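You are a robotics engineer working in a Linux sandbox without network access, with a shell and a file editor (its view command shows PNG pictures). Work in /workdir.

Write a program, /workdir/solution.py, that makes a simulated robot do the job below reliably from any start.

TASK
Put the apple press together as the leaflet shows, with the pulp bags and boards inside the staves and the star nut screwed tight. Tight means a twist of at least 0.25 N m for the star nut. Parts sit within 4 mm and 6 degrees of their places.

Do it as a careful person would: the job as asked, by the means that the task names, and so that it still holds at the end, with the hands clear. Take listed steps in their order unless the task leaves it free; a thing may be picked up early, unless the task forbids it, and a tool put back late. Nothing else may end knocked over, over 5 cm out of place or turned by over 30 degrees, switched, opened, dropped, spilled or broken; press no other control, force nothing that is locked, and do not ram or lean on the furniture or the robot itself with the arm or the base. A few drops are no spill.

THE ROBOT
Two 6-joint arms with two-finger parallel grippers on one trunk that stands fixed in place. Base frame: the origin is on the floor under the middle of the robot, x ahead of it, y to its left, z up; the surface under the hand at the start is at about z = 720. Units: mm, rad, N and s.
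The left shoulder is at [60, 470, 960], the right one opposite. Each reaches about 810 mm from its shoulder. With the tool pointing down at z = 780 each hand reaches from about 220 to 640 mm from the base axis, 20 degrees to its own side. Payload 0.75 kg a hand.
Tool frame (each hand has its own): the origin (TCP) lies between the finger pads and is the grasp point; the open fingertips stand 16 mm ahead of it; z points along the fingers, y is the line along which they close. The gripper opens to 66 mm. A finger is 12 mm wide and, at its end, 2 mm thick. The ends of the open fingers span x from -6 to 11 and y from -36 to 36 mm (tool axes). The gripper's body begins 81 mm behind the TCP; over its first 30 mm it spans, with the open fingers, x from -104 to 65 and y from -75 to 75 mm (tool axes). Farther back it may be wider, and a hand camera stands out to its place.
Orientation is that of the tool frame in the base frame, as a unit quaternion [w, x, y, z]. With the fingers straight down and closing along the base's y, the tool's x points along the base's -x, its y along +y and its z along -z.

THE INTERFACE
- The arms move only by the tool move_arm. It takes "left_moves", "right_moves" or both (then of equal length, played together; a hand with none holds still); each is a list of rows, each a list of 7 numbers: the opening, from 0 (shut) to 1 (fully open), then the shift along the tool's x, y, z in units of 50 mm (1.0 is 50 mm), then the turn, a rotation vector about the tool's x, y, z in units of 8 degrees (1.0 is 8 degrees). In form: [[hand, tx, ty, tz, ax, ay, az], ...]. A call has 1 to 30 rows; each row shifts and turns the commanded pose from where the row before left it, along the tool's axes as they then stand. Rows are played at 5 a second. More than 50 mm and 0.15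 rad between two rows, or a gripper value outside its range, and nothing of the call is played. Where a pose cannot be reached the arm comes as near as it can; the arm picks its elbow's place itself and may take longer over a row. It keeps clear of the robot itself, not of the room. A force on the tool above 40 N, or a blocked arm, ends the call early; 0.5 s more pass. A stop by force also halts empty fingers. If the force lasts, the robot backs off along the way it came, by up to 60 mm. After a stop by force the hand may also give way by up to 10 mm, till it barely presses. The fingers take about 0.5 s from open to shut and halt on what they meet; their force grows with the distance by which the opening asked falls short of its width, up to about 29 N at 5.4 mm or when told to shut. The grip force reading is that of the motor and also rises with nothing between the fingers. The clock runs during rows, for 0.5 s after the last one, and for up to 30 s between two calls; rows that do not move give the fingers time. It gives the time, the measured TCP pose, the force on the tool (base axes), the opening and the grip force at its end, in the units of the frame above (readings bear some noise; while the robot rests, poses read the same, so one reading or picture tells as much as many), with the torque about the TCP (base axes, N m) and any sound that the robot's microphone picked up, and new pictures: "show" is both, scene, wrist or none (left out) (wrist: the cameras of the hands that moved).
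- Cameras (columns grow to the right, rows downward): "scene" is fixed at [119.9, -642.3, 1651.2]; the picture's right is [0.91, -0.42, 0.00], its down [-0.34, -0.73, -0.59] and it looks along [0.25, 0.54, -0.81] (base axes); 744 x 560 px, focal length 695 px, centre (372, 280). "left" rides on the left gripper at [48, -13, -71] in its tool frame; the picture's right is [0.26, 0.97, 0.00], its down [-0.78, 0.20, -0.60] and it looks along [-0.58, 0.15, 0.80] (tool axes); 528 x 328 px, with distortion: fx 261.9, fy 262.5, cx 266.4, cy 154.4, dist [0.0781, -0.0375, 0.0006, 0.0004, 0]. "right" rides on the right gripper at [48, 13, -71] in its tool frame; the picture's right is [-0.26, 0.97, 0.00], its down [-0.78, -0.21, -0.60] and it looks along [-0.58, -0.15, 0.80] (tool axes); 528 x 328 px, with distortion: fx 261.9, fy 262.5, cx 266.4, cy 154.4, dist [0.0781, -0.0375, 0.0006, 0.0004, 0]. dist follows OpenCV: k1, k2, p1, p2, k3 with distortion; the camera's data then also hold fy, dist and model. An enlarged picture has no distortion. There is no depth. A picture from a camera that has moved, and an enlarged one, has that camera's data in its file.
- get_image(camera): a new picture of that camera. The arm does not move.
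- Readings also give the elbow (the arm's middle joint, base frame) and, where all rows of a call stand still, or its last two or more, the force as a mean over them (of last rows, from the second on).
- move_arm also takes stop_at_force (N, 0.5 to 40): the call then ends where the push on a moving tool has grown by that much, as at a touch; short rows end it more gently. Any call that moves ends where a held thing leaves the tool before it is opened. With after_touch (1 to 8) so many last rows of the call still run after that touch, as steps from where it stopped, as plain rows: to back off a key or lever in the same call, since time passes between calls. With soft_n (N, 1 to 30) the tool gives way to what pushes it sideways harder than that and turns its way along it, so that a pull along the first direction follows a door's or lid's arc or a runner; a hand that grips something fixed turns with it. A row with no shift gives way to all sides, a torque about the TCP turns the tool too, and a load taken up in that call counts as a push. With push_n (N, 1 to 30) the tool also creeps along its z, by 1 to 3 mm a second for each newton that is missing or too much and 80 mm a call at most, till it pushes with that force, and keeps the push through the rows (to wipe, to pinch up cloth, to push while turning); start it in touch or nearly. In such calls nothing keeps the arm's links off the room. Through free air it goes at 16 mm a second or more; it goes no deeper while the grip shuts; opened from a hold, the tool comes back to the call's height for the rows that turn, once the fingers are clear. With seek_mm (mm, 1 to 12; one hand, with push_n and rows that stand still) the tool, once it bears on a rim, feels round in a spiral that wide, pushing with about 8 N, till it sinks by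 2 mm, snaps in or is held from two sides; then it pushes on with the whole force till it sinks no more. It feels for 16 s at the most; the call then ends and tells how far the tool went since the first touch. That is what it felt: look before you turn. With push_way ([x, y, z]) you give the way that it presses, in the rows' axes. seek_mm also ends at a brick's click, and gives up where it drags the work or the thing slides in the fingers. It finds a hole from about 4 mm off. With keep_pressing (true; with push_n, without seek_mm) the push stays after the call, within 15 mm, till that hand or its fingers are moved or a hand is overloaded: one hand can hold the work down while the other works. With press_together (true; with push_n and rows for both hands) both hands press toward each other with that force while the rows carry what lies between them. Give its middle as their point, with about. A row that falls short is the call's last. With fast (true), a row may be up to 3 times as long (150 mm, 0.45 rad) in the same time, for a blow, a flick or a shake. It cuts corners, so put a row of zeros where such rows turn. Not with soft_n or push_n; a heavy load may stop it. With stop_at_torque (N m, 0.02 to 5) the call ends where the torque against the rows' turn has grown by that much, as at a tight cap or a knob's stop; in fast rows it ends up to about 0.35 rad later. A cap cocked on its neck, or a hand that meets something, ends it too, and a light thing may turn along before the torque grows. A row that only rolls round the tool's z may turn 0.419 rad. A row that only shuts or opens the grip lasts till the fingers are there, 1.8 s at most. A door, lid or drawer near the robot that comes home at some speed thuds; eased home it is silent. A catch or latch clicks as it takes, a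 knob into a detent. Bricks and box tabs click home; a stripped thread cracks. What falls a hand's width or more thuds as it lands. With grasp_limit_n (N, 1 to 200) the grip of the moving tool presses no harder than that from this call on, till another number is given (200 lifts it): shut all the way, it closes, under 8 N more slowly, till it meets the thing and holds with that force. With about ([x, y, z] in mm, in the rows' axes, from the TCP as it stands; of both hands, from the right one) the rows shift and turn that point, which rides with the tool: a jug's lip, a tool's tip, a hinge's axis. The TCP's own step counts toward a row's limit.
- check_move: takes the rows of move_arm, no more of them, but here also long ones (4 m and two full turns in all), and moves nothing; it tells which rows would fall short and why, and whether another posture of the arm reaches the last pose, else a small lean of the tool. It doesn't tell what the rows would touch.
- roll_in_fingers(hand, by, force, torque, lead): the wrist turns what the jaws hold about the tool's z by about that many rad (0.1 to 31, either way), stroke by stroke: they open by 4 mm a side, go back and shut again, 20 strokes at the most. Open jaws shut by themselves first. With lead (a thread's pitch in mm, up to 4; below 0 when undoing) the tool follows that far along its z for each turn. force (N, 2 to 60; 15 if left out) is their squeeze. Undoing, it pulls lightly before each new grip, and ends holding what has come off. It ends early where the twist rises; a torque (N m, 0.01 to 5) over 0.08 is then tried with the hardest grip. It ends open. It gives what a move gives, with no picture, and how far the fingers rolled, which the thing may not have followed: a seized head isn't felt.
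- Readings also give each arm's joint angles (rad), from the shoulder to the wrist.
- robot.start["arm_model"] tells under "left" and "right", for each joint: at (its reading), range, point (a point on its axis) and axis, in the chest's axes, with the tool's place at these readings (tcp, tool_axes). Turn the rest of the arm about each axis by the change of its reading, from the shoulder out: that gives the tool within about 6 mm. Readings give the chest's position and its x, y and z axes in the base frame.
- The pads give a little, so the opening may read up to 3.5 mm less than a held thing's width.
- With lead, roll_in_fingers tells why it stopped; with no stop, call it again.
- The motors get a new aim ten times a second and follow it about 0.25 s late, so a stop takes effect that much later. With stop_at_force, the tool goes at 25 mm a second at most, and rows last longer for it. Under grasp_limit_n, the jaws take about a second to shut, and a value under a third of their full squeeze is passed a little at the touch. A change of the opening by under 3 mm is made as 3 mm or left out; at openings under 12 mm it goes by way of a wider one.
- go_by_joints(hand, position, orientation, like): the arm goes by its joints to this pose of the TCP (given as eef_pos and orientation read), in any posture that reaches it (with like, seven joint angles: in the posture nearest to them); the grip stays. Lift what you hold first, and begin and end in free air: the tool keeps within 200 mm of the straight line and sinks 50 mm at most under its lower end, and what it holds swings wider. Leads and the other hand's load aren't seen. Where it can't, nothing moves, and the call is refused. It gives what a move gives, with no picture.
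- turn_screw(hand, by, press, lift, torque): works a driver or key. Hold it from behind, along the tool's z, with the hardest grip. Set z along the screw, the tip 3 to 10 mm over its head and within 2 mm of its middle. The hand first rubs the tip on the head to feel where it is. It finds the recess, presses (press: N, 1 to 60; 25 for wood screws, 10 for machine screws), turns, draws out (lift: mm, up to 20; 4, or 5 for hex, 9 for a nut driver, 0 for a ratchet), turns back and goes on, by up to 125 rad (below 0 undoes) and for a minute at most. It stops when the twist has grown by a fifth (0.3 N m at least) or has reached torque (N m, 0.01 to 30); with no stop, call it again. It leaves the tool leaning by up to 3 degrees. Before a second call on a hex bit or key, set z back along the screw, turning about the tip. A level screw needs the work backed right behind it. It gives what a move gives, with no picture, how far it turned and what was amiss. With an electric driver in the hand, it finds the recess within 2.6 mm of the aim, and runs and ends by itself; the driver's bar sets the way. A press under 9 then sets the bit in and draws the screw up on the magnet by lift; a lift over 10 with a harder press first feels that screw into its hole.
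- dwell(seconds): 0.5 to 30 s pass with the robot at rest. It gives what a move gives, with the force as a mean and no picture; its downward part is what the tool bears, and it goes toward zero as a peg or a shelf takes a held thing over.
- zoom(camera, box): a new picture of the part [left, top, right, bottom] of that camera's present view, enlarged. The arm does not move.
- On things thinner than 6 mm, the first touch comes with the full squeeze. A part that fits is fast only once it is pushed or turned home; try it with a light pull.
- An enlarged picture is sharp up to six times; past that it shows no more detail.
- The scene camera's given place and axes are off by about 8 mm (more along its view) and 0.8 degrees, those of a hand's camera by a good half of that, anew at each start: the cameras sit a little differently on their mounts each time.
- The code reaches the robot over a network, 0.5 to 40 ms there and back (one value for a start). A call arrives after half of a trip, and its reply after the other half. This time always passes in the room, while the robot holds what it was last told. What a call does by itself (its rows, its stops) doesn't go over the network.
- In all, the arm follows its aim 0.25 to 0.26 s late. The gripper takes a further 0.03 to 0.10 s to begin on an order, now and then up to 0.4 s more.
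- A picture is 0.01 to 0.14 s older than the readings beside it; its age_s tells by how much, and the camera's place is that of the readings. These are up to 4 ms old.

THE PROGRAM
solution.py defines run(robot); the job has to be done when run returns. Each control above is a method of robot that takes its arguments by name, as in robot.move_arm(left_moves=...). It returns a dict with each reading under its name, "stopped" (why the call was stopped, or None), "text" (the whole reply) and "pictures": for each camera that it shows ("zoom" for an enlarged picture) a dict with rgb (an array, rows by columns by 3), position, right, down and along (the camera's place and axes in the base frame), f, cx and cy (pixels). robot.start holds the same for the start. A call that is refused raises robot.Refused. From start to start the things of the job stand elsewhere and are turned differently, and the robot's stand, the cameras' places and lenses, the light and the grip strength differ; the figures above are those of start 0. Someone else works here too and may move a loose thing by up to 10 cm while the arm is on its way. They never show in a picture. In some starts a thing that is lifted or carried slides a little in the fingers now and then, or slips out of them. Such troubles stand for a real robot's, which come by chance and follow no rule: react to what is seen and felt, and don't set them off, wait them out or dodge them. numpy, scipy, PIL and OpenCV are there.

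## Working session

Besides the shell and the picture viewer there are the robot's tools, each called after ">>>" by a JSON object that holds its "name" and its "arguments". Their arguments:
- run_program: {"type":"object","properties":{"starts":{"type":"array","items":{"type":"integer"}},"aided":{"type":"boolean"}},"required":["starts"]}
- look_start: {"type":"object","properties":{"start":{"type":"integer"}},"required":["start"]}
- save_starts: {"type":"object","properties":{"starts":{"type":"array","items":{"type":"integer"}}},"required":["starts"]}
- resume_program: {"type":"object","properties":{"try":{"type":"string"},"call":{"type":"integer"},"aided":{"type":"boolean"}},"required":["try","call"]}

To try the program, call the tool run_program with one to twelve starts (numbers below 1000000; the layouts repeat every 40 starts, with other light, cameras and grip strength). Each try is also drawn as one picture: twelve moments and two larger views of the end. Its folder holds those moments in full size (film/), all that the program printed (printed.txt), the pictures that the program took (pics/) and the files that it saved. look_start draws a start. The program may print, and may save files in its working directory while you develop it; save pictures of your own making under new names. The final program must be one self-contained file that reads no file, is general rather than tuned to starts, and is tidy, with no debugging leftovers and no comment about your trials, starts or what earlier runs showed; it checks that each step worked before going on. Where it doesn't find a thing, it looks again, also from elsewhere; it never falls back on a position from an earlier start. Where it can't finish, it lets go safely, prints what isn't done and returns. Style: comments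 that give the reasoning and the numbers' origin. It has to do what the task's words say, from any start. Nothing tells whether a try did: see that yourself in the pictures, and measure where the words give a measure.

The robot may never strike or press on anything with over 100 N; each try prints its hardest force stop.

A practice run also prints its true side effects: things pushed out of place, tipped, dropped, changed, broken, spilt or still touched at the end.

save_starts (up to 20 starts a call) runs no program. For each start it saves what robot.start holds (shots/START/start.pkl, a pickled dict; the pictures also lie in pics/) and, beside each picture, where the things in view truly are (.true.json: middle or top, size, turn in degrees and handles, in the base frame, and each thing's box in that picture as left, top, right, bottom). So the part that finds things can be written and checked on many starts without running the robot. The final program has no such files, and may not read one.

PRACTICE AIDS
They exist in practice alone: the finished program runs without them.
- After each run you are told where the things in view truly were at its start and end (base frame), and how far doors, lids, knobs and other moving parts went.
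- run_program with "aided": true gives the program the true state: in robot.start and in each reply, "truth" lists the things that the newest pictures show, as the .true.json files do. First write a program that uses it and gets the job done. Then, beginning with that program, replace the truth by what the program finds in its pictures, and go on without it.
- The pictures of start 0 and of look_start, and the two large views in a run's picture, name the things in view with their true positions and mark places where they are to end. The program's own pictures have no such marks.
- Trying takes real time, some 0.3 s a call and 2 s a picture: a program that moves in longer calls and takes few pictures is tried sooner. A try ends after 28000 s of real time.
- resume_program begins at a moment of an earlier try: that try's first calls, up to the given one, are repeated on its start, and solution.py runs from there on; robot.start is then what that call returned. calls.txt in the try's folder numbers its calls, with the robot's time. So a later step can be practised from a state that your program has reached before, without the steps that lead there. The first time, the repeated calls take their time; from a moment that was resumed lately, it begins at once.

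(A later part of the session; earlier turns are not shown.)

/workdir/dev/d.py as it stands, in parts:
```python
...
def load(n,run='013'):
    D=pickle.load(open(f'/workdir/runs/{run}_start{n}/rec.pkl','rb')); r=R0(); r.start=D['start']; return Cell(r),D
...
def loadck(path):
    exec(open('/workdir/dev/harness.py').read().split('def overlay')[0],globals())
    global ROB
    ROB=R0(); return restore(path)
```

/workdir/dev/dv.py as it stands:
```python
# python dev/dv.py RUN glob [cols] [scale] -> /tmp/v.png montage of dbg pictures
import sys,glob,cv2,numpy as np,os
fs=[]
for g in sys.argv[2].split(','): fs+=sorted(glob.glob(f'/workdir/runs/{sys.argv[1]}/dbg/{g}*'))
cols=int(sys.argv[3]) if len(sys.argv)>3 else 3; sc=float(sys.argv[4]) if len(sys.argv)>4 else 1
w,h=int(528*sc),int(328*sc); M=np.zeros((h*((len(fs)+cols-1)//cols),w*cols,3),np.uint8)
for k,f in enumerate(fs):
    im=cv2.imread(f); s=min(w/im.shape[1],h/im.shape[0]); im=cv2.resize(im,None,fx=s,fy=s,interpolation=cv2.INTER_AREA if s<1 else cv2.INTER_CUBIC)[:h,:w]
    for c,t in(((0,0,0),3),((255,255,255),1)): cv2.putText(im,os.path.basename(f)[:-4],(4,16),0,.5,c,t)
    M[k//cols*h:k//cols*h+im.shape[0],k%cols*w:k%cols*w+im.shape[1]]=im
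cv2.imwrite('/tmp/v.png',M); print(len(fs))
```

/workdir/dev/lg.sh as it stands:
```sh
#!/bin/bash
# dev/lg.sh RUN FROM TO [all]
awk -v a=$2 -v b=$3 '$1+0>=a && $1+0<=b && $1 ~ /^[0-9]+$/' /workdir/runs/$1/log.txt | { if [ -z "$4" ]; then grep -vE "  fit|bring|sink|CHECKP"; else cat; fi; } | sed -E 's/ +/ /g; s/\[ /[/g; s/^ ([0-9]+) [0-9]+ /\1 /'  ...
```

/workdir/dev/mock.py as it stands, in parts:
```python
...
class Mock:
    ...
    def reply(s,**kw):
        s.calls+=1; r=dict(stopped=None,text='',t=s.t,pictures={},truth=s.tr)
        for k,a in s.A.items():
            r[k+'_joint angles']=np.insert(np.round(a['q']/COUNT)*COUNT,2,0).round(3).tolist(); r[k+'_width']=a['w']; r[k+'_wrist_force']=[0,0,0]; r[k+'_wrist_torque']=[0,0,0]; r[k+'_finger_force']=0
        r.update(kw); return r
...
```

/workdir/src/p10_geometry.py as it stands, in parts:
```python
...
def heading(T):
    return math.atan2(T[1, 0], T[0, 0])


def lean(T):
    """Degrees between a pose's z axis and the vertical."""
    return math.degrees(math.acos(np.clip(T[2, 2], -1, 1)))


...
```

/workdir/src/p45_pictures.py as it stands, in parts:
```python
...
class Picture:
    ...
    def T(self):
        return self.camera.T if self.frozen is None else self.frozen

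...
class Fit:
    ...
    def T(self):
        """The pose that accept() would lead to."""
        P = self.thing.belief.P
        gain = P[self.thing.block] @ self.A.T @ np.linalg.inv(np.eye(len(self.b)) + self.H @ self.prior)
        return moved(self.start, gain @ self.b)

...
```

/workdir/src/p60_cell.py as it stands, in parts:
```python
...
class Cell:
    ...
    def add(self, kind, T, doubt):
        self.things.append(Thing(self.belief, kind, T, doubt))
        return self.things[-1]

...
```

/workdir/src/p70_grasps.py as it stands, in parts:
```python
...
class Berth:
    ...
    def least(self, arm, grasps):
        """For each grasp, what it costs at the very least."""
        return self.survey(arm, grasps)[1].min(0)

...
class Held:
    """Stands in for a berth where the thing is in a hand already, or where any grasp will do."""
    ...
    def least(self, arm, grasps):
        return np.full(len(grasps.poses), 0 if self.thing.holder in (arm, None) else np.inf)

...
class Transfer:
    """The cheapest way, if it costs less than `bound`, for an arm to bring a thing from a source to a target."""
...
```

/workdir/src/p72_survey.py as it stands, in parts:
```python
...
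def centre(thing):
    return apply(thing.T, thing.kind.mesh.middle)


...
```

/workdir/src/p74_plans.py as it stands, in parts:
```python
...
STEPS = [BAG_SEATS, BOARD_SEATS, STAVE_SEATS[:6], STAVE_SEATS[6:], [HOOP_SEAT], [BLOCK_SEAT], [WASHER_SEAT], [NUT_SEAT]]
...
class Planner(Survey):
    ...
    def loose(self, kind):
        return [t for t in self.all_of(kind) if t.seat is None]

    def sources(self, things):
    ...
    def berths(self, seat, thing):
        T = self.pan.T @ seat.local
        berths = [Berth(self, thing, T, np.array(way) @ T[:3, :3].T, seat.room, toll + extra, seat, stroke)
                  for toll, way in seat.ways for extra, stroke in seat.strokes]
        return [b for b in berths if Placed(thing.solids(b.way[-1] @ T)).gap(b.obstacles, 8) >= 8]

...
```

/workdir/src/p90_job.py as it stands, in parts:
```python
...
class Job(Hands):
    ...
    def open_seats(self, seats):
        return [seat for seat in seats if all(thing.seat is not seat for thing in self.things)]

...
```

```bash
cd /workdir; dev/lg.sh 039_start2 200 630 | grep -E "plan|FILLED|deliver F|LOST|FOUND|order|STOP|SOUND|arrive F" | sed -E 's/way .*//' | tail -32
```

```text
218 FILLED board6 misfit 0.5 mm 0.1 deg
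218 plan board0 right [540.89 -287.18 730.15] -> station [556.56 -191.84 720. ] cost 1.08 tilt 8 w 44.00 
244 plan board0 right [581.73 -206.32 725.67] -> station [556.56 -191.87 720. ] cost 1.33 tilt 8 w 44.00 
268 plan board0 right [581.58 -204.99 724.55] -> station [556.68 -191.98 720. ] cost 4.57 tilt 0 w 44.00 
293 plan board0 right [584.43 -204.32 726. ] -> station [556.54 -191.78 720. ] cost 1.31 tilt 8 w 44.00 
317 plan board0 right [581.02 -205.39 726.53] -> board0 [442.72 73.13 835.3 ] cost 5.19 tilt 40 w 40.79 
349 FILLED board0 misfit 1.4 mm 0.1 deg
349 order stave2 stave1 stave3 stave4 stave0 stave5
349 plan stave2 left [334.61 440.45 788.72] -> stave2 [497.93 47.95 750.2 ] cost 1.06 tilt 24 w 22.00 
385 FILLED stave2 misfit 0.3 mm 0.2 deg
385 plan stave1 right [273.26 220.26 788.89] -> stave1 [477.96 23.6 750.22] cost 1.31 tilt 40 w 10.00 
405 arrive False off [16.89 7.76 52.65] [3.31 2.2 -0.41] grasp off 2.4 mm 4.1 deg
405 deliver False off [16.89 7.76 52.65] [3.31 2.2 -0.41]
405 plan stave1 right held -> stave1 [477.92 23.54 750.21] cost 0.32 tilt 37 w 10.00 
421 deliver False off [18.83 6.02 53.59] [0.99 -0.09 0.73]
421 plan stave1 right held -> stave1 [478.08 23.67 750.22] cost 0.36 tilt 40 w 10.00 
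440 FILLED stave1 misfit 1.2 mm 0.7 deg
440 plan stave3 left [272.74 396.26 788.74] -> stave3 [503.31 79.3 750.22] cost 0.26 tilt 16 w 10.00 
471 deliver False off [-20.54 4.53 52.68] [0.83 0.14 -0.11]
471 plan stave3 left held -> stave3 [503.29 79.22 750.19] cost 0.23 tilt 15 w 10.00 
489 deliver False off [-18.99 -0.28 53.8 ] [0.13 0.18 -0.07]
489 plan stave3 left held -> stave3 [503.26 79.13 750.2 ] cost 0.25 tilt 17 w 10.00 
519 FILLED stave3 misfit 0.5 mm 0.4 deg
519 plan stave4 left [334.74 396.45 788.76] -> stave4 [492.1 108.74 750.25] cost 0.10 tilt 8 w 10.00 
555 FILLED stave4 misfit 0.6 mm 0.6 deg
555 plan stave0 left [272.61 440.26 788.71] -> stave0 [448.43 12.47 750.18] cost 0.30 tilt 24 w 10.00 
594 FILLED stave0 misfit 0.2 mm 0.3 deg
594 plan stave5 left [334.87 352.45 788.8 ] -> stave5 [467.69 128.81 750.27] cost 0.03 tilt 0 w 10.00 
```

```bash
cd /workdir; dev/lg.sh 039_start2 594 630 all | grep -v " pan " | tail -22; echo; dev/lg.sh 039_start12 190 520 | grep -E "plan|FILLED|deliver F|LOST|FOUND|order|STOP|SOUND|arrive F" | sed -E 's/way .*//' | tail -24
```

```text
594 fit 204 stave slr like 0.61 score 0.76 col 0.98 n 271 surp 1.8 moved [0.03 -0.29 0.08] [-0.16 -0.49 -0.31]
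594 FILLED stave0 misfit 0.2 mm 0.3 deg
594 CHECKPOINT stave0
594 plan stave5 left [334.87 352.45 788.8 ] -> stave5 [467.69 128.81 750.27] cost 0.03 tilt 0 w 10.00 way [9.18 19.97 55.01]
600 fit 206 stave sl like 0.64 score 0.79 col 0.97 n 254 surp 1.2 moved [-0.06 1.06 0.17] [0.17 0.09 0.45]
601 bring (tool axes) [1.34 -0.12 1.27] -> [1.34 -0.12 1.27] 0
602 bring (tool axes) [1.16 -0.62 -0.63] -> [1.16 -0.62 -0.63] 0
604 take True width 9.00 of 10.00
609 fit 208 stave lr like 0.71 score 0.78 col 0.98 n 226 surp 1.7 moved [1.47 0.01 -1.51] [0.29 -0.12 -1.09]
612 fit 209 stave lr like 0.68 score 0.75 col 0.98 n 172 surp 1.1 moved [-0.19 0.08 0.41] [0.04 -0.02 0.41]
613 bring (tool axes) [1.2 0.11 0.45] -> [0.08 -0.53 1.39] 1
613 arrive True off [-0.54 0.08 21.61] [-0.07 -0.06 -0.09] grasp off 2.4 mm 0.6 deg
614 sink 7.50 off [-0.76 -0.77 9.16] [-0.24 -0.01 -0.09] F [0.9 -1.1 3.6]
614 enter True off [-0.76 -0.77 9.16] [-0.24 -0.01 -0.09] F [0.9 -1.1 3.6]
615 sink -1.00 off [-0.71 -0.61 -0.65] [-0.23 -0.01 -0.09] F [1.1 -0.3 2.1]
616 fit 210 stave l like 0.64 score 0.76 col 1.00 n 88 surp 1.8 moved [-0.58 0.1 1.32] [-0.06 -0.22 0.48]
618 deliver True off [-0.86 -0.02 0.65] [-0.45 -0.05 0.4 ]
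620 fit 211 stave lr like 0.46 score 0.66 col 0.82 n 159 surp 1.9 moved [0.38 0.24 -0.57] [0.07 0.06 0.65]
620 fit 212 stave lr like 0.53 score 0.75 col 1.00 n 136 surp 3.4 moved [0.13 0.27 -11.93] [0.03 0.35 0.93]
620 Traceback (most recent call last):

413 arrive False off [26.92 -8.15 52.46] [-3.51 -2.38 -1.9 ] grasp off 2.3 mm 4.5 deg
413 deliver False off [26.92 -8.15 52.46] [-3.51 -2.38 -1.9 ]
413 plan stave3 right held -> stave3 [550.49 -157.06 750.11] cost 0.66 tilt 32 w 10.20 
431 deliver False off [24.6 5.96 53.96] [2.06 2.55 -0.87]
431 plan stave3 right held -> stave3 [550.53 -156.78 750.11] cost 2.27 tilt 33 w 10.20 
437 arrive False off [27.78 -7.22 56.41] [-3.44 -3.63 -0.78] grasp off 1.0 mm 5.0 deg
437 deliver False off [27.78 -7.22 56.41] [-3.44 -3.63 -0.78]
437 plan stave3 right held -> station [349.59 -88.12 720. ] cost 0.19 tilt 36 w 10.20 
445 arrive False off [0.94 10.71 37.69] [4.27 -0.37 -0.66] grasp off 1.1 mm 4.2 deg
445 deliver False off [0.94 10.71 37.69] [4.27 -0.37 -0.66]
445 plan stave3 right held -> station [349.66 -87.78 720. ] cost 0.15 tilt 31 w 10.00 
448 arrive False off [6.9 8.58 37.78] [4.04 -1.5 -30.7 ] grasp off 0.5 mm 0.1 deg
448 deliver False off [6.9 8.58 37.78] [4.04 -1.5 -30.7 ]
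448 plan stave3 right held -> station [349.77 -88.6 720. ] cost 0.15 tilt 31 w 10.00 
465 plan stave3 right [352.99 -88.01 778.2 ] -> stave3 [550.55 -157.33 750.15] cost 0.51 tilt 16 w 10.00 
481 arrive False off [-14.09 0.54 44.68] [0.09 -1.78 -1.45] grasp off 4.6 mm 1.5 deg
481 deliver False off [-14.09 0.54 44.68] [0.09 -1.78 -1.45]
481 plan stave3 right held -> stave3 [550.47 -157.53 750.14] cost 0.19 tilt 16 w 10.00 
483 arrive False off [-14.19 0.36 44.7 ] [0.09 -1.79 -1.46] grasp off 0.0 mm 0.0 deg
483 deliver False off [-14.19 0.36 44.7 ] [0.09 -1.79 -1.46]
487 arrive False off [214.23 67.22 74.85] [-2.83 -0.21 -179.77] grasp off 0.0 mm 0.0 deg
487 deliver False off [214.23 67.22 74.85] [-2.83 -0.21 -179.77]
496 arrive False off [1.23 -2.38 42.38] [-2.36 0.41 -1.51] grasp off 4.9 mm 3.2 deg
496 deliver False off [1.23 -2.38 42.38] [-2.36 0.41 -1.51]
```

```bash
cd /workdir; dev/lg.sh 039_start10 770 990 | grep -vE "candidates|cover" | sed -E 's/way .*//' | tail -44
```

```text
827 wind -120 got -119.8 F [-5.7 -5.5 -1.3] T [0.09 -0.11 -0.07] w 66.10 []
830 follow_nut 6.64 yaw 79.84 lean 0.32 pan [433.46 -38.74] -96.89
832 wind 120 got 120.4 F [-6.5 -11. -0.1] T [0.43 -0.22 0.13] w 49.00 []
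834 wind -120 got -119.9 F [-5.2 -5.9 -1.7] T [0.06 -0.12 -0.03] w 66.10 []
837 follow_nut 6.03 yaw 77.74 lean 0.39 pan [433.47 -38.74] -96.89
839 wind 120 got 120.6 F [-6. -10.7 0.6] T [0.47 -0.36 0.1 ] w 49.00 []
841 wind -120 got -120.2 F [-7.1 -6.6 -1.9] T [0.07 -0.13 -0.05] w 66.10 []
844 follow_nut 5.34 yaw 75.23 lean 0.35 pan [433.46 -38.73] -96.89
846 wind 120 got 119.8 F [-5.2 -8.8 -0.7] T [0.2 -0.19 0.11] w 49.40 []
848 wind -120 got -120.1 F [-5.3 -6.3 -1. ] T [0.08 -0.15 -0.01] w 66.10 []
851 follow_nut 4.71 yaw 72.68 lean 0.30 pan [433.47 -38.74] -96.89
853 wind 120 got 120.5 F [-5.8 -9.8 0.1] T [0.44 -0.37 0.13] w 49.40 []
855 wind -120 got -120.0 F [-6.4 -4.9 -0.6] T [0.08 -0.16 -0.04] w 66.10 []
858 follow_nut 4.31 yaw 69.51 lean 0.19 pan [433.47 -38.73] -96.89
860 wind 120 got 120.0 F [0.8 -1.3 -0.7] T [-0.08 -0.07 0.11] w 49.40 []
862 wind -120 got -120.0 F [-4.9 -5.5 -0.3] T [0.04 -0.18 0.02] w 66.10 []
865 follow_nut 3.67 yaw 66.72 lean 0.15 pan [433.47 -38.73] -96.89
865 let go of nothing, width 66.10
867 screw False
878 follow_nut 3.02 yaw 66.57 lean 0.34 pan [433.47 -38.74] -96.89
880 wind 120 got 119.5 F [-2.6 -4.6 -1.4] T [-0.04 0.15 0.08] w 49.00 []
882 wind -120 got -119.9 F [-9.6 -6.8 -1.4] T [0.03 -0.08 -0.1 ] w 66.10 []
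885 follow_nut 1.80 yaw 66.93 lean 0.26 pan [433.47 -38.75] -96.89
887 wind 120 got 119.6 F [-4.2 -6.9 -0.3] T [0.14 -0.34 0.1 ] w 49.00 []
889 wind -120 got -120.0 F [-3. -2.4 0.9] T [-0.1 0.02 0.04] w 66.10 []
892 follow_nut 0.86 yaw 67.45 lean 0.29 pan [433.48 -38.76] -96.89
894 wind 120 got 119.6 F [-4.1 -6.4 0.6] T [-0.01 0.14 0.07] w 49.00 []
896 wind -120 got -119.6 F [-7.8 -6.6 -1.2] T [0.14 -0.05 -0.07] w 66.10 []
899 follow_nut 0.12 yaw 68.22 lean 0.34 pan [433.48 -38.76] -96.89
901 wind 120 got 119.7 F [-3.9 -6.1 1.4] T [-0.12 0.18 0.09] w 49.00 []
903 wind -120 got -119.8 F [-8.5 -7.3 -1.1] T [0.07 -0.14 -0.09] w 66.10 []
906 follow_nut -0.77 yaw 68.95 lean 0.38 pan [433.49 -38.78] -96.88
908 wind 120 got 119.5 F [-3.8 -6.3 -0.8] T [0.13 -0.31 0.12] w 49.00 []
910 wind -120 got -120.0 F [-8.9 -7.4 -1.1] T [0.03 -0.15 -0.04] w 66.10 []
913 follow_nut -1.64 yaw 69.60 lean 0.38 pan [433.49 -38.79] -96.88
915 wind 120 got 116.9 F [-3.6 -8.9 -0.7] T [0.64 0.04 0.93] w 49.00 []
917 wind -120 got -119.9 F [-8.7 -8.2 -2. ] T [0.08 -0.1 -0.08] w 66.10 []
920 follow_nut -1.91 yaw 74.22 lean 0.37 pan [433.49 -38.8 ] -96.88
922 STOP move_arm stopped in row 28 (right hand): the held thing left the tool; the commanded pose is now the measured one
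923 wind 120 got 120.6 F [1.6 0.3 -1.9] T [0.14 -0.13 0.03] w 0.00 []
926 wind -120 got -120.0 F [-11.6 -9.2 -0.9] T [0.05 -0.17 -0.1 ] w 66.10 []
929 LOST nut [434.11 -39.06 902.92] 
933 confirm ['nut'] false: ['nut']
983 Traceback (most recent call last):
```

```bash
cd /workdir; grep -h "left the tool" runs/039*/log.txt | cut -c1-80; for n in 2 3 5 8 9 10 11 12 13 14; do echo -n "$n: "; grep -h "arrive" runs/039_start$n/log.txt | sed -E 's/.*grasp off ([0-9.]+) mm ([0-9.]+) deg/\1\/\2/' | awk -F/ '{ if ($1>3.2||$2>3.2) printf "%s ",$0; n++ } END {print "of",n}'; done; for n in 2 3 10 11 12 13; do echo "$n: enterF $(grep -c 'enter False' runs/039_start$n/log.txt) deliverF $(grep -c 'deliver False' runs/039_start$n/log.txt) arriveF $(grep -c 'arrive False' runs/039_start$n/log.txt) filled $(grep -c FILLED runs/039_start$n/log.txt) lost $(grep -c LOST runs/039_start$n/log.txt)"; done; grep -h LOST runs/039*/log.txt
cat > dev/why.py <<'EOF'
# python dev/why.py RUN/ck_N.pkl KIND
exec(open('/workdir/dev/d.py').read())
c=loadck('/workdir/runs/'+sys.argv[1]); kind=globals()[sys.argv[2]]
for th in c.loose(kind):
    s=c.sources([th])[0]; print('thing',centre(th),'yaw %.0f lean %.0f'%(math.degrees(heading(th.T)),lean(th.T)),[(a.name,'%.2f'%s.least(a,s.grasps).min(),'%.2f'%Transfer([a],[(s,Held(th,s.grasps))]).cost) for a in c.arms])
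for seat in c.open_seats([s for st in STEPS for s in st if s.kind is kind]):
    B=c.berths(seat,th); print('seat',round(math.degrees(heading(c.pan.T@seat.local))),len(B),[(a.name,'%.2f'%Transfer([a],[(Held(th,b.grasps),b) for b in B]).cost) for a in c.arms])
EOF
ls runs/039_start9/*.pkl runs/039_start14/*.pkl; python dev/why.py 039_start9/ck_251.pkl BOARD; python dev/why.py 039_start14/ck_204.pkl BOARD
```

```text
 922  1209 STOP move_arm stopped in row 28 (right hand): the held thing left the
 924  1155 STOP move_arm stopped in row 7 (right hand): the held thing left the 
 201   292 STOP move_arm stopped in row 6 (right hand): the held thing left the 
 838  1003 STOP move_arm stopped in row 5 (right hand): the held thing left the 
 144   214 STOP move_arm stopped in row 5 (right hand): the held thing left the 
2: 1.7/6.4 1.2/5.3 0.8/4.0 2.4/4.1 of 20
3: 4.1/0.6 of 4
5: of 1
8: of 3
9: of 3
10: 2.4/4.4 4.7/2.0 of 25
11: 1.5/3.9 2.7/5.3 0.9/4.5 1.3/4.9 4.6/2.3 of 29
12: 6.2/2.8 5.1/2.2 5.3/2.2 2.3/4.5 1.0/5.0 1.1/4.2 4.6/1.5 4.9/3.2 of 23
13: 3.5/2.4 3.2/3.8 3.3/0.8 4.7/0.7 1.3/4.1 3.5/2.0 5.1/2.8 of 34
14: 1.7/4.1 of 4
2: enterF 1 deliverF 6 arriveF 3 filled 9 lost 0
3: enterF 0 deliverF 2 arriveF 1 filled 1 lost 0
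10: enterF 0 deliverF 5 arriveF 2 filled 20 lost 2
11: enterF 1 deliverF 7 arriveF 4 filled 20 lost 1
12: enterF 1 deliverF 15 arriveF 12 filled 6 lost 3
13: enterF 1 deliverF 12 arriveF 6 filled 20 lost 1
 929     0 LOST nut [434.11 -39.06 902.92] 
    def _logfa(s,th): log('LOST',th.kind.name,centre(th),'held' if th.holder else ''); _fa(s,th); log('FOUND',th.kind.name,centre(th),'lean',lean(th.T))
 925  1156 LOST washer [ 349.45 -445.13  776.95] held
 202   293 LOST board [ 576.54 -348.81  770.06] held
 225     0 LOST board [ 575.44 -349.46  736.72] 
 233     0 LOST board [ 575.31 -349.51  736.82] 
 839  1003 LOST block [ 347.11 -304.46  765.33] held
 145   215 LOST bag [ 243.49 -198.76  844.14] held
    def _logfa(s,th): log('LOST',th.kind.name,centre(th),'held' if th.holder else ''); _fa(s,th); log('FOUND',th.kind.name,centre(th),'lean',lean(th.T))
 181     0 LOST bag [ 290.1  -184.48  761.44] 
    def _logfa(s,th): log('LOST',th.kind.name,centre(th),'held' if th.holder else ''); _fa(s,th); log('FOUND',th.kind.name,centre(th),'lean',lean(th.T))
runs/039_start14/ck_131.pkl
runs/039_start14/ck_166.pkl
runs/039_start14/ck_204.pkl
runs/039_start14/ck_97.pkl
runs/039_start9/ck_138.pkl
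runs/039_start9/ck_213.pkl
runs/039_start9/ck_251.pkl
thing [ 628.03 -249.75  728.28] yaw 179 lean 0 [('left', 'inf', 'inf'), ('right', '0.04', '0.39')]
thing [ 536.07 -142.13  736.82] yaw -75 lean 0 [('left', 'inf', 'inf'), ('right', '0.12', '0.40')]
seat -82 1 [('left', '1.13'), ('right', 'inf')]
seat 98 1 [('left', '1.13'), ('right', '1.60')]
thing [ 547.41 -296.5   736.41] yaw 180 lean 11 [('left', 'inf', 'inf'), ('right', '0.02', 'inf')]
seat -99 1 [('left', '1.37'), ('right', '1.13')]
```

```bash
cd /workdir; python - <<'EOF'
import cv2,numpy as np,glob
ims=[]
for n in (9,14,2,5):
    f=sorted(glob.glob(f'/workdir/runs/039_start{n}/film/*'))[-1]; im=cv2.imread(f); ims.append(im)
print([i.shape for i in ims])
ims=[cv2.resize(i[100:540,130:600],None,fx=1.2,fy=1.2) for i in ims]
cv2.imwrite('/tmp/v.png',np.vstack([np.hstack(ims[:2]),np.hstack(ims[2:])]))
EOF
```

```text
[(400, 640, 3), (400, 640, 3), (400, 640, 3), (400, 640, 3)]
```

View /tmp/v.png

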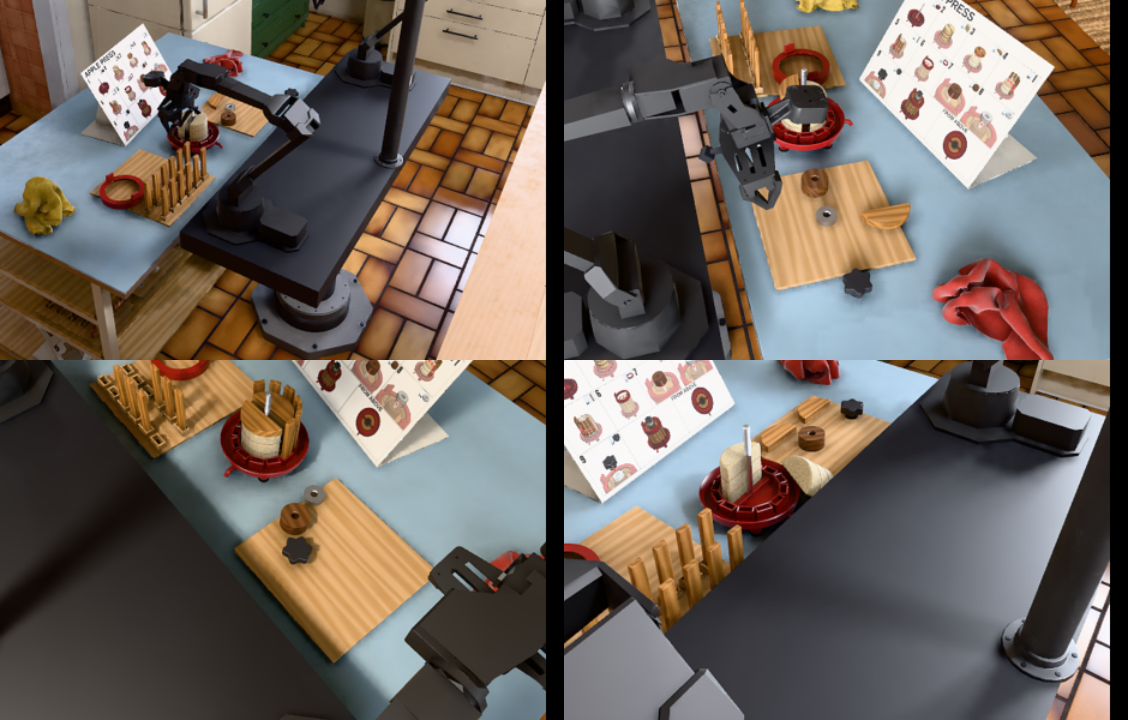

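```bash
cd /workdir; dev/lg.sh 039_start12 196 246 all | grep -v " pan " | cut -c1-150; dev/lg.sh 039_start11 918 945 all | grep -v " pan "| cut -c1-150;  dev/lg.sh 039_start13 832 856 all | grep -v " pan "| cut -c1-150
```

```text
196 fit 87 board slr like 0.23 score 0.61 col 0.93 n 130 surp 1.7 moved [-0.31 -0.5 -0.18] [-0.42 -0.02 1.13]
196 fit 88 board slr like 0.33 score 0.68 col 1.00 n 130 surp 5.1 moved [0.69 0.04 4.41] [2.61 1.18 -0.3 ]
198 bring (tool axes) [1.45 1.66 -2.27] -> [0.89 0.38 0.02] 1
199 bring (tool axes) [-1.01 0.4 0.33] -> [-1.01 0.4 0.33] 0
201 STOP move_arm stopped in row 6 (right hand): the held thing left the tool; the commanded pose is now the measured one
202 LOST board [576.54 -348.81 770.06] held
202 let go of nothing, width 0.00
216 cover 6
216 candidates board 0.47 (586,-350) l1 | 0.17 (595,-428) l2 | 0.14 (523,-301) l8 | 0.08 (592,-479) l3 | 0.07 (562,-320) l3
218 fit 95 board r like 0.71 score 0.82 col 1.00 n 94 surp 3.0 moved [-10.73 -1.75 0.99] [-1.98 -1.55 1.75]
220 fit 96 board r like 0.65 score 0.81 col 0.95 n 101 surp 2.2 moved [0.09 0.9 1.37] [1.26 0.38 -0.09]
220 confirm ['board'] false: []
220 FOUND board [575.44 -349.46 736.72] lean 0.65
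220 plan board0 right [575.44 -349.46 736.72] -> board0 [489.96 -159.91 835.21] cost 1.71 tilt 24 w 42.35 way [25. 0.61 26.99]
225 fit 97 board lr like 0.20 score 0.58 col 0.96 n 103 surp 1.5 moved [-0.37 -1.13 -0.3 ] [-0.07 0.05 0.58]
225 fit 98 board lr like 0.22 score 0.71 col 1.00 n 105 surp 4.6 moved [1.11 -0.46 4.43] [1.3 1.47 0.33]
225 LOST board [575.44 -349.46 736.72] 
227 fit 99 board r like 0.72 score 0.84 col 1.00 n 74 surp 0.5 moved [0.14 -0.44 -1.51] [-1.55 -1.16 0.18]
229 fit 100 board r like 0.79 score 0.83 col 1.00 n 102 surp 0.6 moved [-0.06 -0.18 0.46] [-0.67 0.61 -0.03]
229 confirm ['board'] false: []
229 FOUND board [575.31 -349.51 736.82] lean 0.48
229 plan board0 right [575.31 -349.51 736.82] -> board0 [489.97 -159.93 835.25] cost 1.58 tilt 24 w 42.35 way [25. 0.61 26.99]
233 fit 101 board lr like 0.22 score 0.58 col 0.96 n 103 surp 0.9 moved [-0.87 -0.12 -0.02] [0.05 0.09 0.12]
233 fit 102 board lr like 0.26 score 0.70 col 1.00 n 106 surp 5.6 moved [1.12 -0.03 4.34] [0.94 -0.71 0.07]
233 LOST board [575.31 -349.51 736.82] 
235 fit 103 board r like 0.76 score 0.83 col 1.00 n 86 surp 0.3 moved [-0.42 0.29 -1.24] [0.51 -0.73 -0.25]
237 fit 104 board r like 0.71 score 0.84 col 1.00 n 106 surp 1.1 moved [0.35 -0.45 0.59] [-1.57 0.03 0.32]
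237 confirm ['board'] false: []
237 FOUND board [574.99 -349.36 736.94] lean 0.40
237 plan board0 right [574.99 -349.36 736.94] -> board0 [489.97 -159.93 835.26] cost 1.55 tilt 24 w 42.35 way [25. 0.61 26.99]
241 fit 105 board lr like 0.24 score 0.57 col 0.96 n 102 surp 1.0 moved [-0.36 -0.48 -0.14] [-0.13 -0.02 0.25]
241 fit 106 board lr like 0.33 score 0.75 col 1.00 n 104 surp 5.6 moved [2.26 -0.56 4.1 ] [0.09 -1.02 -0.36]
242 bring (tool axes) [-0.57 -1.05 1.73] -> [-0.57 -1.05 1.73] 0
244 bring (tool axes) [0.86 3.92 -3.15] -> [0.41 -0.07 0.65] 1
246 take True width 41.90 of 42.35
920 fit 286 washer sr like 0.62 score 0.68 col 0.81 n 208 surp 1.2 moved [-0.42 0.02 -0.08] [0.15 -0.09 0.03]
921 bring (tool axes) [-0.25 1.02 -0.15] -> [-0.25 1.02 -0.15] 0
922 bring (tool axes) [1.62 0.49 0.66] -> [1.62 0.49 0.66] 0
924 STOP move_arm stopped in row 7 (right hand): the held thing left the tool; the commanded pose is now the measured one
925 LOST washer [349.45 -445.13 776.95] held
925 let go of nothing, width 0.00
941 cover 7
941 candidates washer 0.70 (349,-446) l1 | 0.02 (367,-560) l1
943 fit 294 washer r like 0.55 score 0.69 col 0.79 n 105 surp 0.5 moved [-0.2 1.2 1.31] [0.25 -0.46 -0.26]
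945 fit 295 washer r like 0.54 score 0.68 col 0.77 n 105 surp 0.7 moved [-0.27 -0.11 0.02] [-0.17 0.35 0.46]
945 confirm ['washer'] false: []
945 FOUND washer [348.12 -444.72 734.93] lean 0.24
945 plan washer0 right [348.12 -444.72 734.93] -> washer0 [391.61 -193.81 879.98] cost 0.84 tilt 0 w 42.00 way [-0.07 -0.04 52.5 ]
834 fit 268 block sr like 0.81 score 0.82 col 0.74 n 276 surp 2.7 moved [1.16 -0.03 -0.55] [0.09 -0.09 -0.17]
835 bring (tool axes) [0.24 -1.03 0.6 ] -> [0.24 -1.03 0.6 ] 0
836 bring (tool axes) [0.12 -1.24 0.29] -> [0.12 -1.24 0.29] 0
838 STOP move_arm stopped in row 5 (right hand): the held thing left the tool; the commanded pose is now the measured one
839 LOST block [347.11 -304.46 765.33] held
839 let go of nothing, width 0.00
851 cover 5
851 candidates block 0.68 (340,-306) l0 | 0.11 (337,-304) l80 | 0.09 (369,-167) l93
853 fit 274 block r like 0.69 score 0.81 col 0.41 n 145 surp 0.5 moved [1.1 0.51 1.34] [-0.1 0.85 -0.23]
855 fit 275 block r like 0.71 score 0.82 col 0.32 n 144 surp 2.1 moved [-0.61 0.31 -0.21] [0.38 -0.14 0.01]
855 confirm ['block'] false: []
855 FOUND block [340.84 -304.75 742.8 ] lean 0.21
855 plan block0 right [340.84 -304.75 742.8 ] -> block0 [358.33 -142.8 851.24] cost 0.02 tilt 0 w 56.00 way [0.18 -0.21 81. ]
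```

```bash
cd /workdir; python - <<'EOF'
import cv2,glob,os,numpy as np
fs=sorted(glob.glob('runs/039_start12/dbg/0225_*board*'))+sorted(glob.glob('runs/039_start12/dbg/0227_*board*'))+sorted(glob.glob('runs/039_start2/dbg/0620_*stave*'))
w,h=422,262; M=np.zeros((h*3,w*3,3),np.uint8)
for k,f in enumerate(fs[:9]):
    im=cv2.resize(cv2.imread(f),(w,h),interpolation=cv2.INTER_AREA); cv2.putText(im,os.path.basename(f),(4,16),0,.5,(255,255,255),1); M[k//3*h:k//3*h+h,k%3*w:k%3*w+w]=im
cv2.imwrite('/tmp/v.png',M)
EOF
```

```text
(no output)
```

View /tmp/v.png

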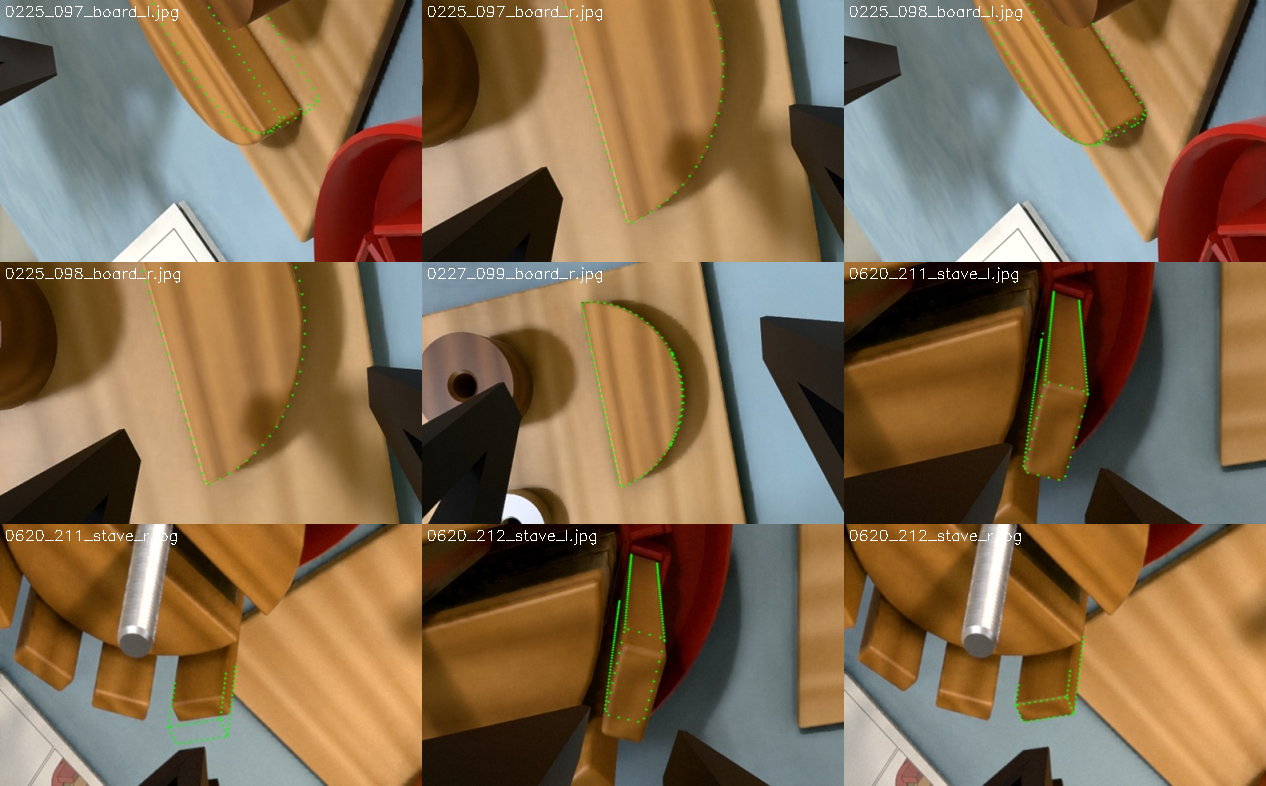

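```bash
cd /workdir; ls runs/039_start2/pics | tail -8; ls runs/039_start2/pics | wc -l; sed -n '590,622p' runs/039_start2/calls.txt | awk '{printf "%s:%s ",$1,$4}'; echo; f=$(ls runs/039_start2/pics/*.json | tail -1); cat $f | head -c 900; echo; dev/lg.sh 039_start2 594 630 all | grep " pan " | cut -c1-120; dev/lg.sh 039_start12 168 242 all | grep " pan " | cut -c1-120
```

```text
658_zoom.json
658_zoom.png
662_zoom.json
662_zoom.png
665_zoom.json
665_zoom.png
666_zoom.json
666_zoom.png
608
590:move_arm 591:zoom 592:zoom 593:zoom 594:zoom 595:move_arm 596:go_by_joints 597:move_arm 598:zoom 599:zoom 600:zoom 601:move_arm 602:move_arm 603:move_arm 604:move_arm 605:move_arm 606:zoom 607:move_arm 608:zoom 609:zoom 610:move_arm 611:zoom 612:zoom 613:move_arm 614:move_arm 615:move_arm 616:zoom 617:move_arm 618:move_arm 619:zoom 620:zoom 621:move_arm 622:move_arm 
{"position": [238.4, -88.1, 1165.4], "right": [-0.7819, 0.6233, -0.0132], "down": [0.2433, 0.3246, 0.9141], "along": [0.574, 0.7115, -0.4054], "f": 1269.8, "cx": 289.9, "cy": 736.8, "age_s": 0.035}
599 fit 205 pan l like 0.63 score 0.79 col 0.76 n 472 surp 1.6 moved [-0. -0.05 -0. ] [0. 0. 0.]
606 fit 207 pan l like 0.59 score 0.78 col 0.70 n 358 surp 1.2 moved [0.02 -0.01 -0. ] [0. -0. 0.]
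169 fit 80 pan sl like 0.60 score 0.78 col 0.82 n 1430 surp 2.9 moved [0.07 0.03 -0.02] [-0. -0. 0.06]
177 fit 82 pan r like 0.58 score 0.75 col 0.61 n 158 surp 1.1 moved [-0.03 -0.01 -0. ] [0. 0. 0.]
188 fit 85 pan r like 0.60 score 0.74 col 0.73 n 315 surp 2.6 moved [-0.01 -0.01 -0.01] [0. -0. 0.]
206 fit 89 pan r like 0.00 score 0.00 col 0.00 n 0 surp 0.0 moved [0. 0. 0.] [0. 0. 0.]
208 fit 90 pan r like 0.40 score 0.86 col 0.95 n 11 surp 0.7 moved [0. -0. 0.] [0. 0. 0.]
210 fit 91 pan r like 0.74 score 0.85 col 0.94 n 41 surp 1.4 moved [0.01 -0.02 0. ] [0. 0. -0.]
212 fit 92 pan r like 0.65 score 0.84 col 0.76 n 60 surp 0.9 moved [-0.01 -0. -0. ] [-0. -0. -0.]
214 fit 93 pan r like 0.62 score 0.82 col 0.79 n 141 surp 1.3 moved [-0.01 -0.02 0. ] [-0. -0. -0.01]
216 fit 94 pan r like 0.56 score 0.80 col 0.91 n 379 surp 1.1 moved [0.01 -0. 0. ] [-0. -0. -0.01]
```

```bash
cd /workdir; python - <<'EOF'
import json,glob
for f in sorted(glob.glob('runs/039_start2/pics/*_zoom.json'))[-22:]:
    d=json.load(open(f)); print(f[-13:-10],d['position'],d['along'],round(d['f']),d['cx'],d['cy'])
EOF
python dev/dv.py 039_start2 '0594*,0609*,0612*' 4 0.6
```

```text
620 [-72.3, -442.8, 1669.5] [0.3499, 0.4494, -0.822] 3841 -56.9 601.7
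621 [454.9, 22.2, 974.3] [-0.2206, -0.1494, -0.9638] 415 408.9 238.1
622 [454.9, 22.2, 974.2] [-0.2207, -0.1493, -0.9638] 707 279.5 270.3
623 [459.2, -215.2, 982.2] [0.3898, 0.8377, -0.3826] 943 265.4 525.9
631 [-72.3, -442.8, 1669.5] [0.3499, 0.4494, -0.822] 3841 -56.9 554.0
632 [455.7, 21.4, 954.8] [-0.2167, -0.1544, -0.9639] 709 279.5 269.3
633 [459.4, -215.1, 981.0] [0.3898, 0.8371, -0.3837] 997 340.3 545.0
636 [-72.3, -442.8, 1669.5] [0.3499, 0.4494, -0.822] 3841 -56.9 554.0
637 [438.5, 20.4, 990.8] [-0.2216, -0.1469, -0.964] 475 427.5 273.2
638 [438.5, 20.4, 990.9] [-0.2215, -0.147, -0.964] 882 275.3 445.3
639 [459.4, -215.1, 980.9] [0.3898, 0.8371, -0.3839] 1004 339.1 547.5
643 [-72.3, -442.8, 1669.5] [0.3499, 0.4494, -0.822] 3841 938.0 1000.9
644 [323.2, 395.7, 962.4] [0.1321, -0.6045, -0.7856] 749 210.9 -156.5
645 [323.1, 395.7, 962.4] [0.132, -0.6046, -0.7856] 717 279.7 415.7
652 [322.5, 397.2, 967.1] [0.138, -0.5985, -0.7891] 745 218.0 -153.8
654 [426.6, 155.3, 998.3] [0.5752, -0.1512, -0.8039] 491 272.8 283.6
655 [238.3, -87.8, 1162.9] [0.5725, 0.7089, -0.4118] 1047 275.5 515.9
657 [418.0, 136.3, 968.8] [0.5737, -0.1393, -0.8071] 492 274.6 283.7
658 [238.1, -87.9, 1163.6] [0.573, 0.7098, -0.4096] 1082 288.0 627.9
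662 [418.2, 136.2, 943.7] [0.5767, -0.1449, -0.804] 490 274.5 282.4
665 [417.3, 137.2, 986.5] [0.5763, -0.1573, -0.802] 699 275.4 405.5
666 [238.4, -88.1, 1165.4] [0.574, 0.7115, -0.4054] 1270 289.9 736.8
7
```

View /tmp/v.png

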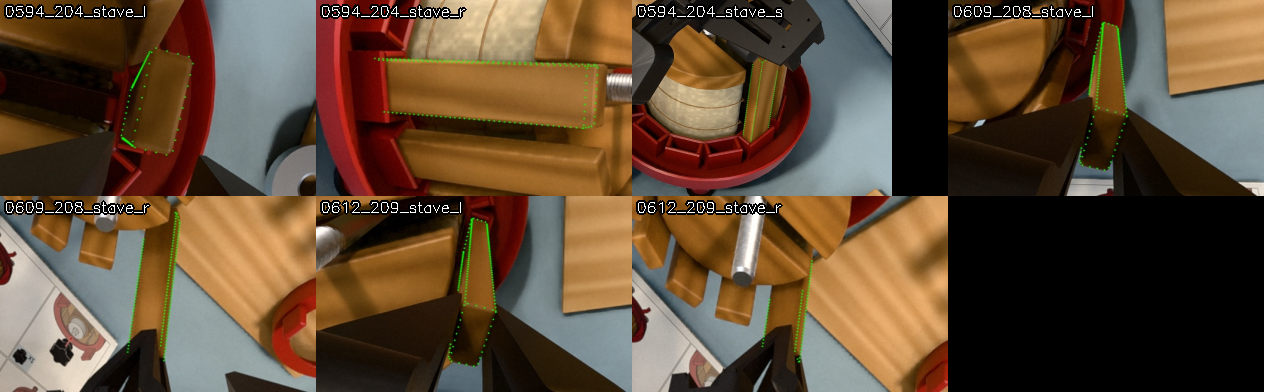

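```bash
cd /workdir
python - <<'EOF'
import cv2,json,numpy as np
ims=[]
for n in (7,15,14,4):
    im=cv2.imread(f'/workdir/shots/{n}/pics/000_right.png'); s=cv2.imread(f'/workdir/shots/{n}/pics/000_scene.png')
    seen=set()
    for cam in('scene','right','left'):
        for t in json.load(open(f'/workdir/shots/{n}/pics/000_{cam}.true.json'))['things']:
            k=(t['name'],tuple(t['centre']))
            if k not in seen and not any(w in t['name'] for w in('stave','hoop','pan','leaflet')): seen.add(k); print(n,t['name'][:14],t['centre'],t['size'],'yaw',t.get('yaw'),'tilt',t.get('tilt'))
    if n in(7,15): ims.append(np.hstack([im,cv2.resize(s,(436,328),interpolation=cv2.INTER_AREA)]))
cv2.imwrite('/tmp/v.png',np.vstack(ims))
EOF
```

```text
7 pulp bag [351.0, -83.0, 771.0] [99.0, 41.0, 85.0] yaw 0.0 tilt 0
7 half-round pre [574.0, -142.0, 737.0] [103.0, 44.0, 16.0] yaw -87.0 tilt 0
7 pulp bag [367.0, -427.0, 741.0] [99.0, 41.0, 85.0] yaw 18.0 tilt 90
15 pulp bag [264.0, -113.0, 742.0] [99.0, 41.0, 85.0] yaw -4.0 tilt 90
15 half-round pre [454.0, -219.0, 737.0] [103.0, 44.0, 16.0] yaw -171.0 tilt 0
14 pulp bag [317.0, -210.0, 771.0] [99.0, 41.0, 85.0] yaw -33.0 tilt 0
14 half-round pre [527.0, -198.0, 737.0] [103.0, 44.0, 16.0] yaw -35.0 tilt 0
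4 pulp bag [328.0, -345.0, 771.0] [99.0, 41.0, 85.0] yaw -90.0 tilt 0
4 half-round pre [500.0, -326.0, 737.0] [103.0, 44.0, 16.0] yaw -69.0 tilt 0
```

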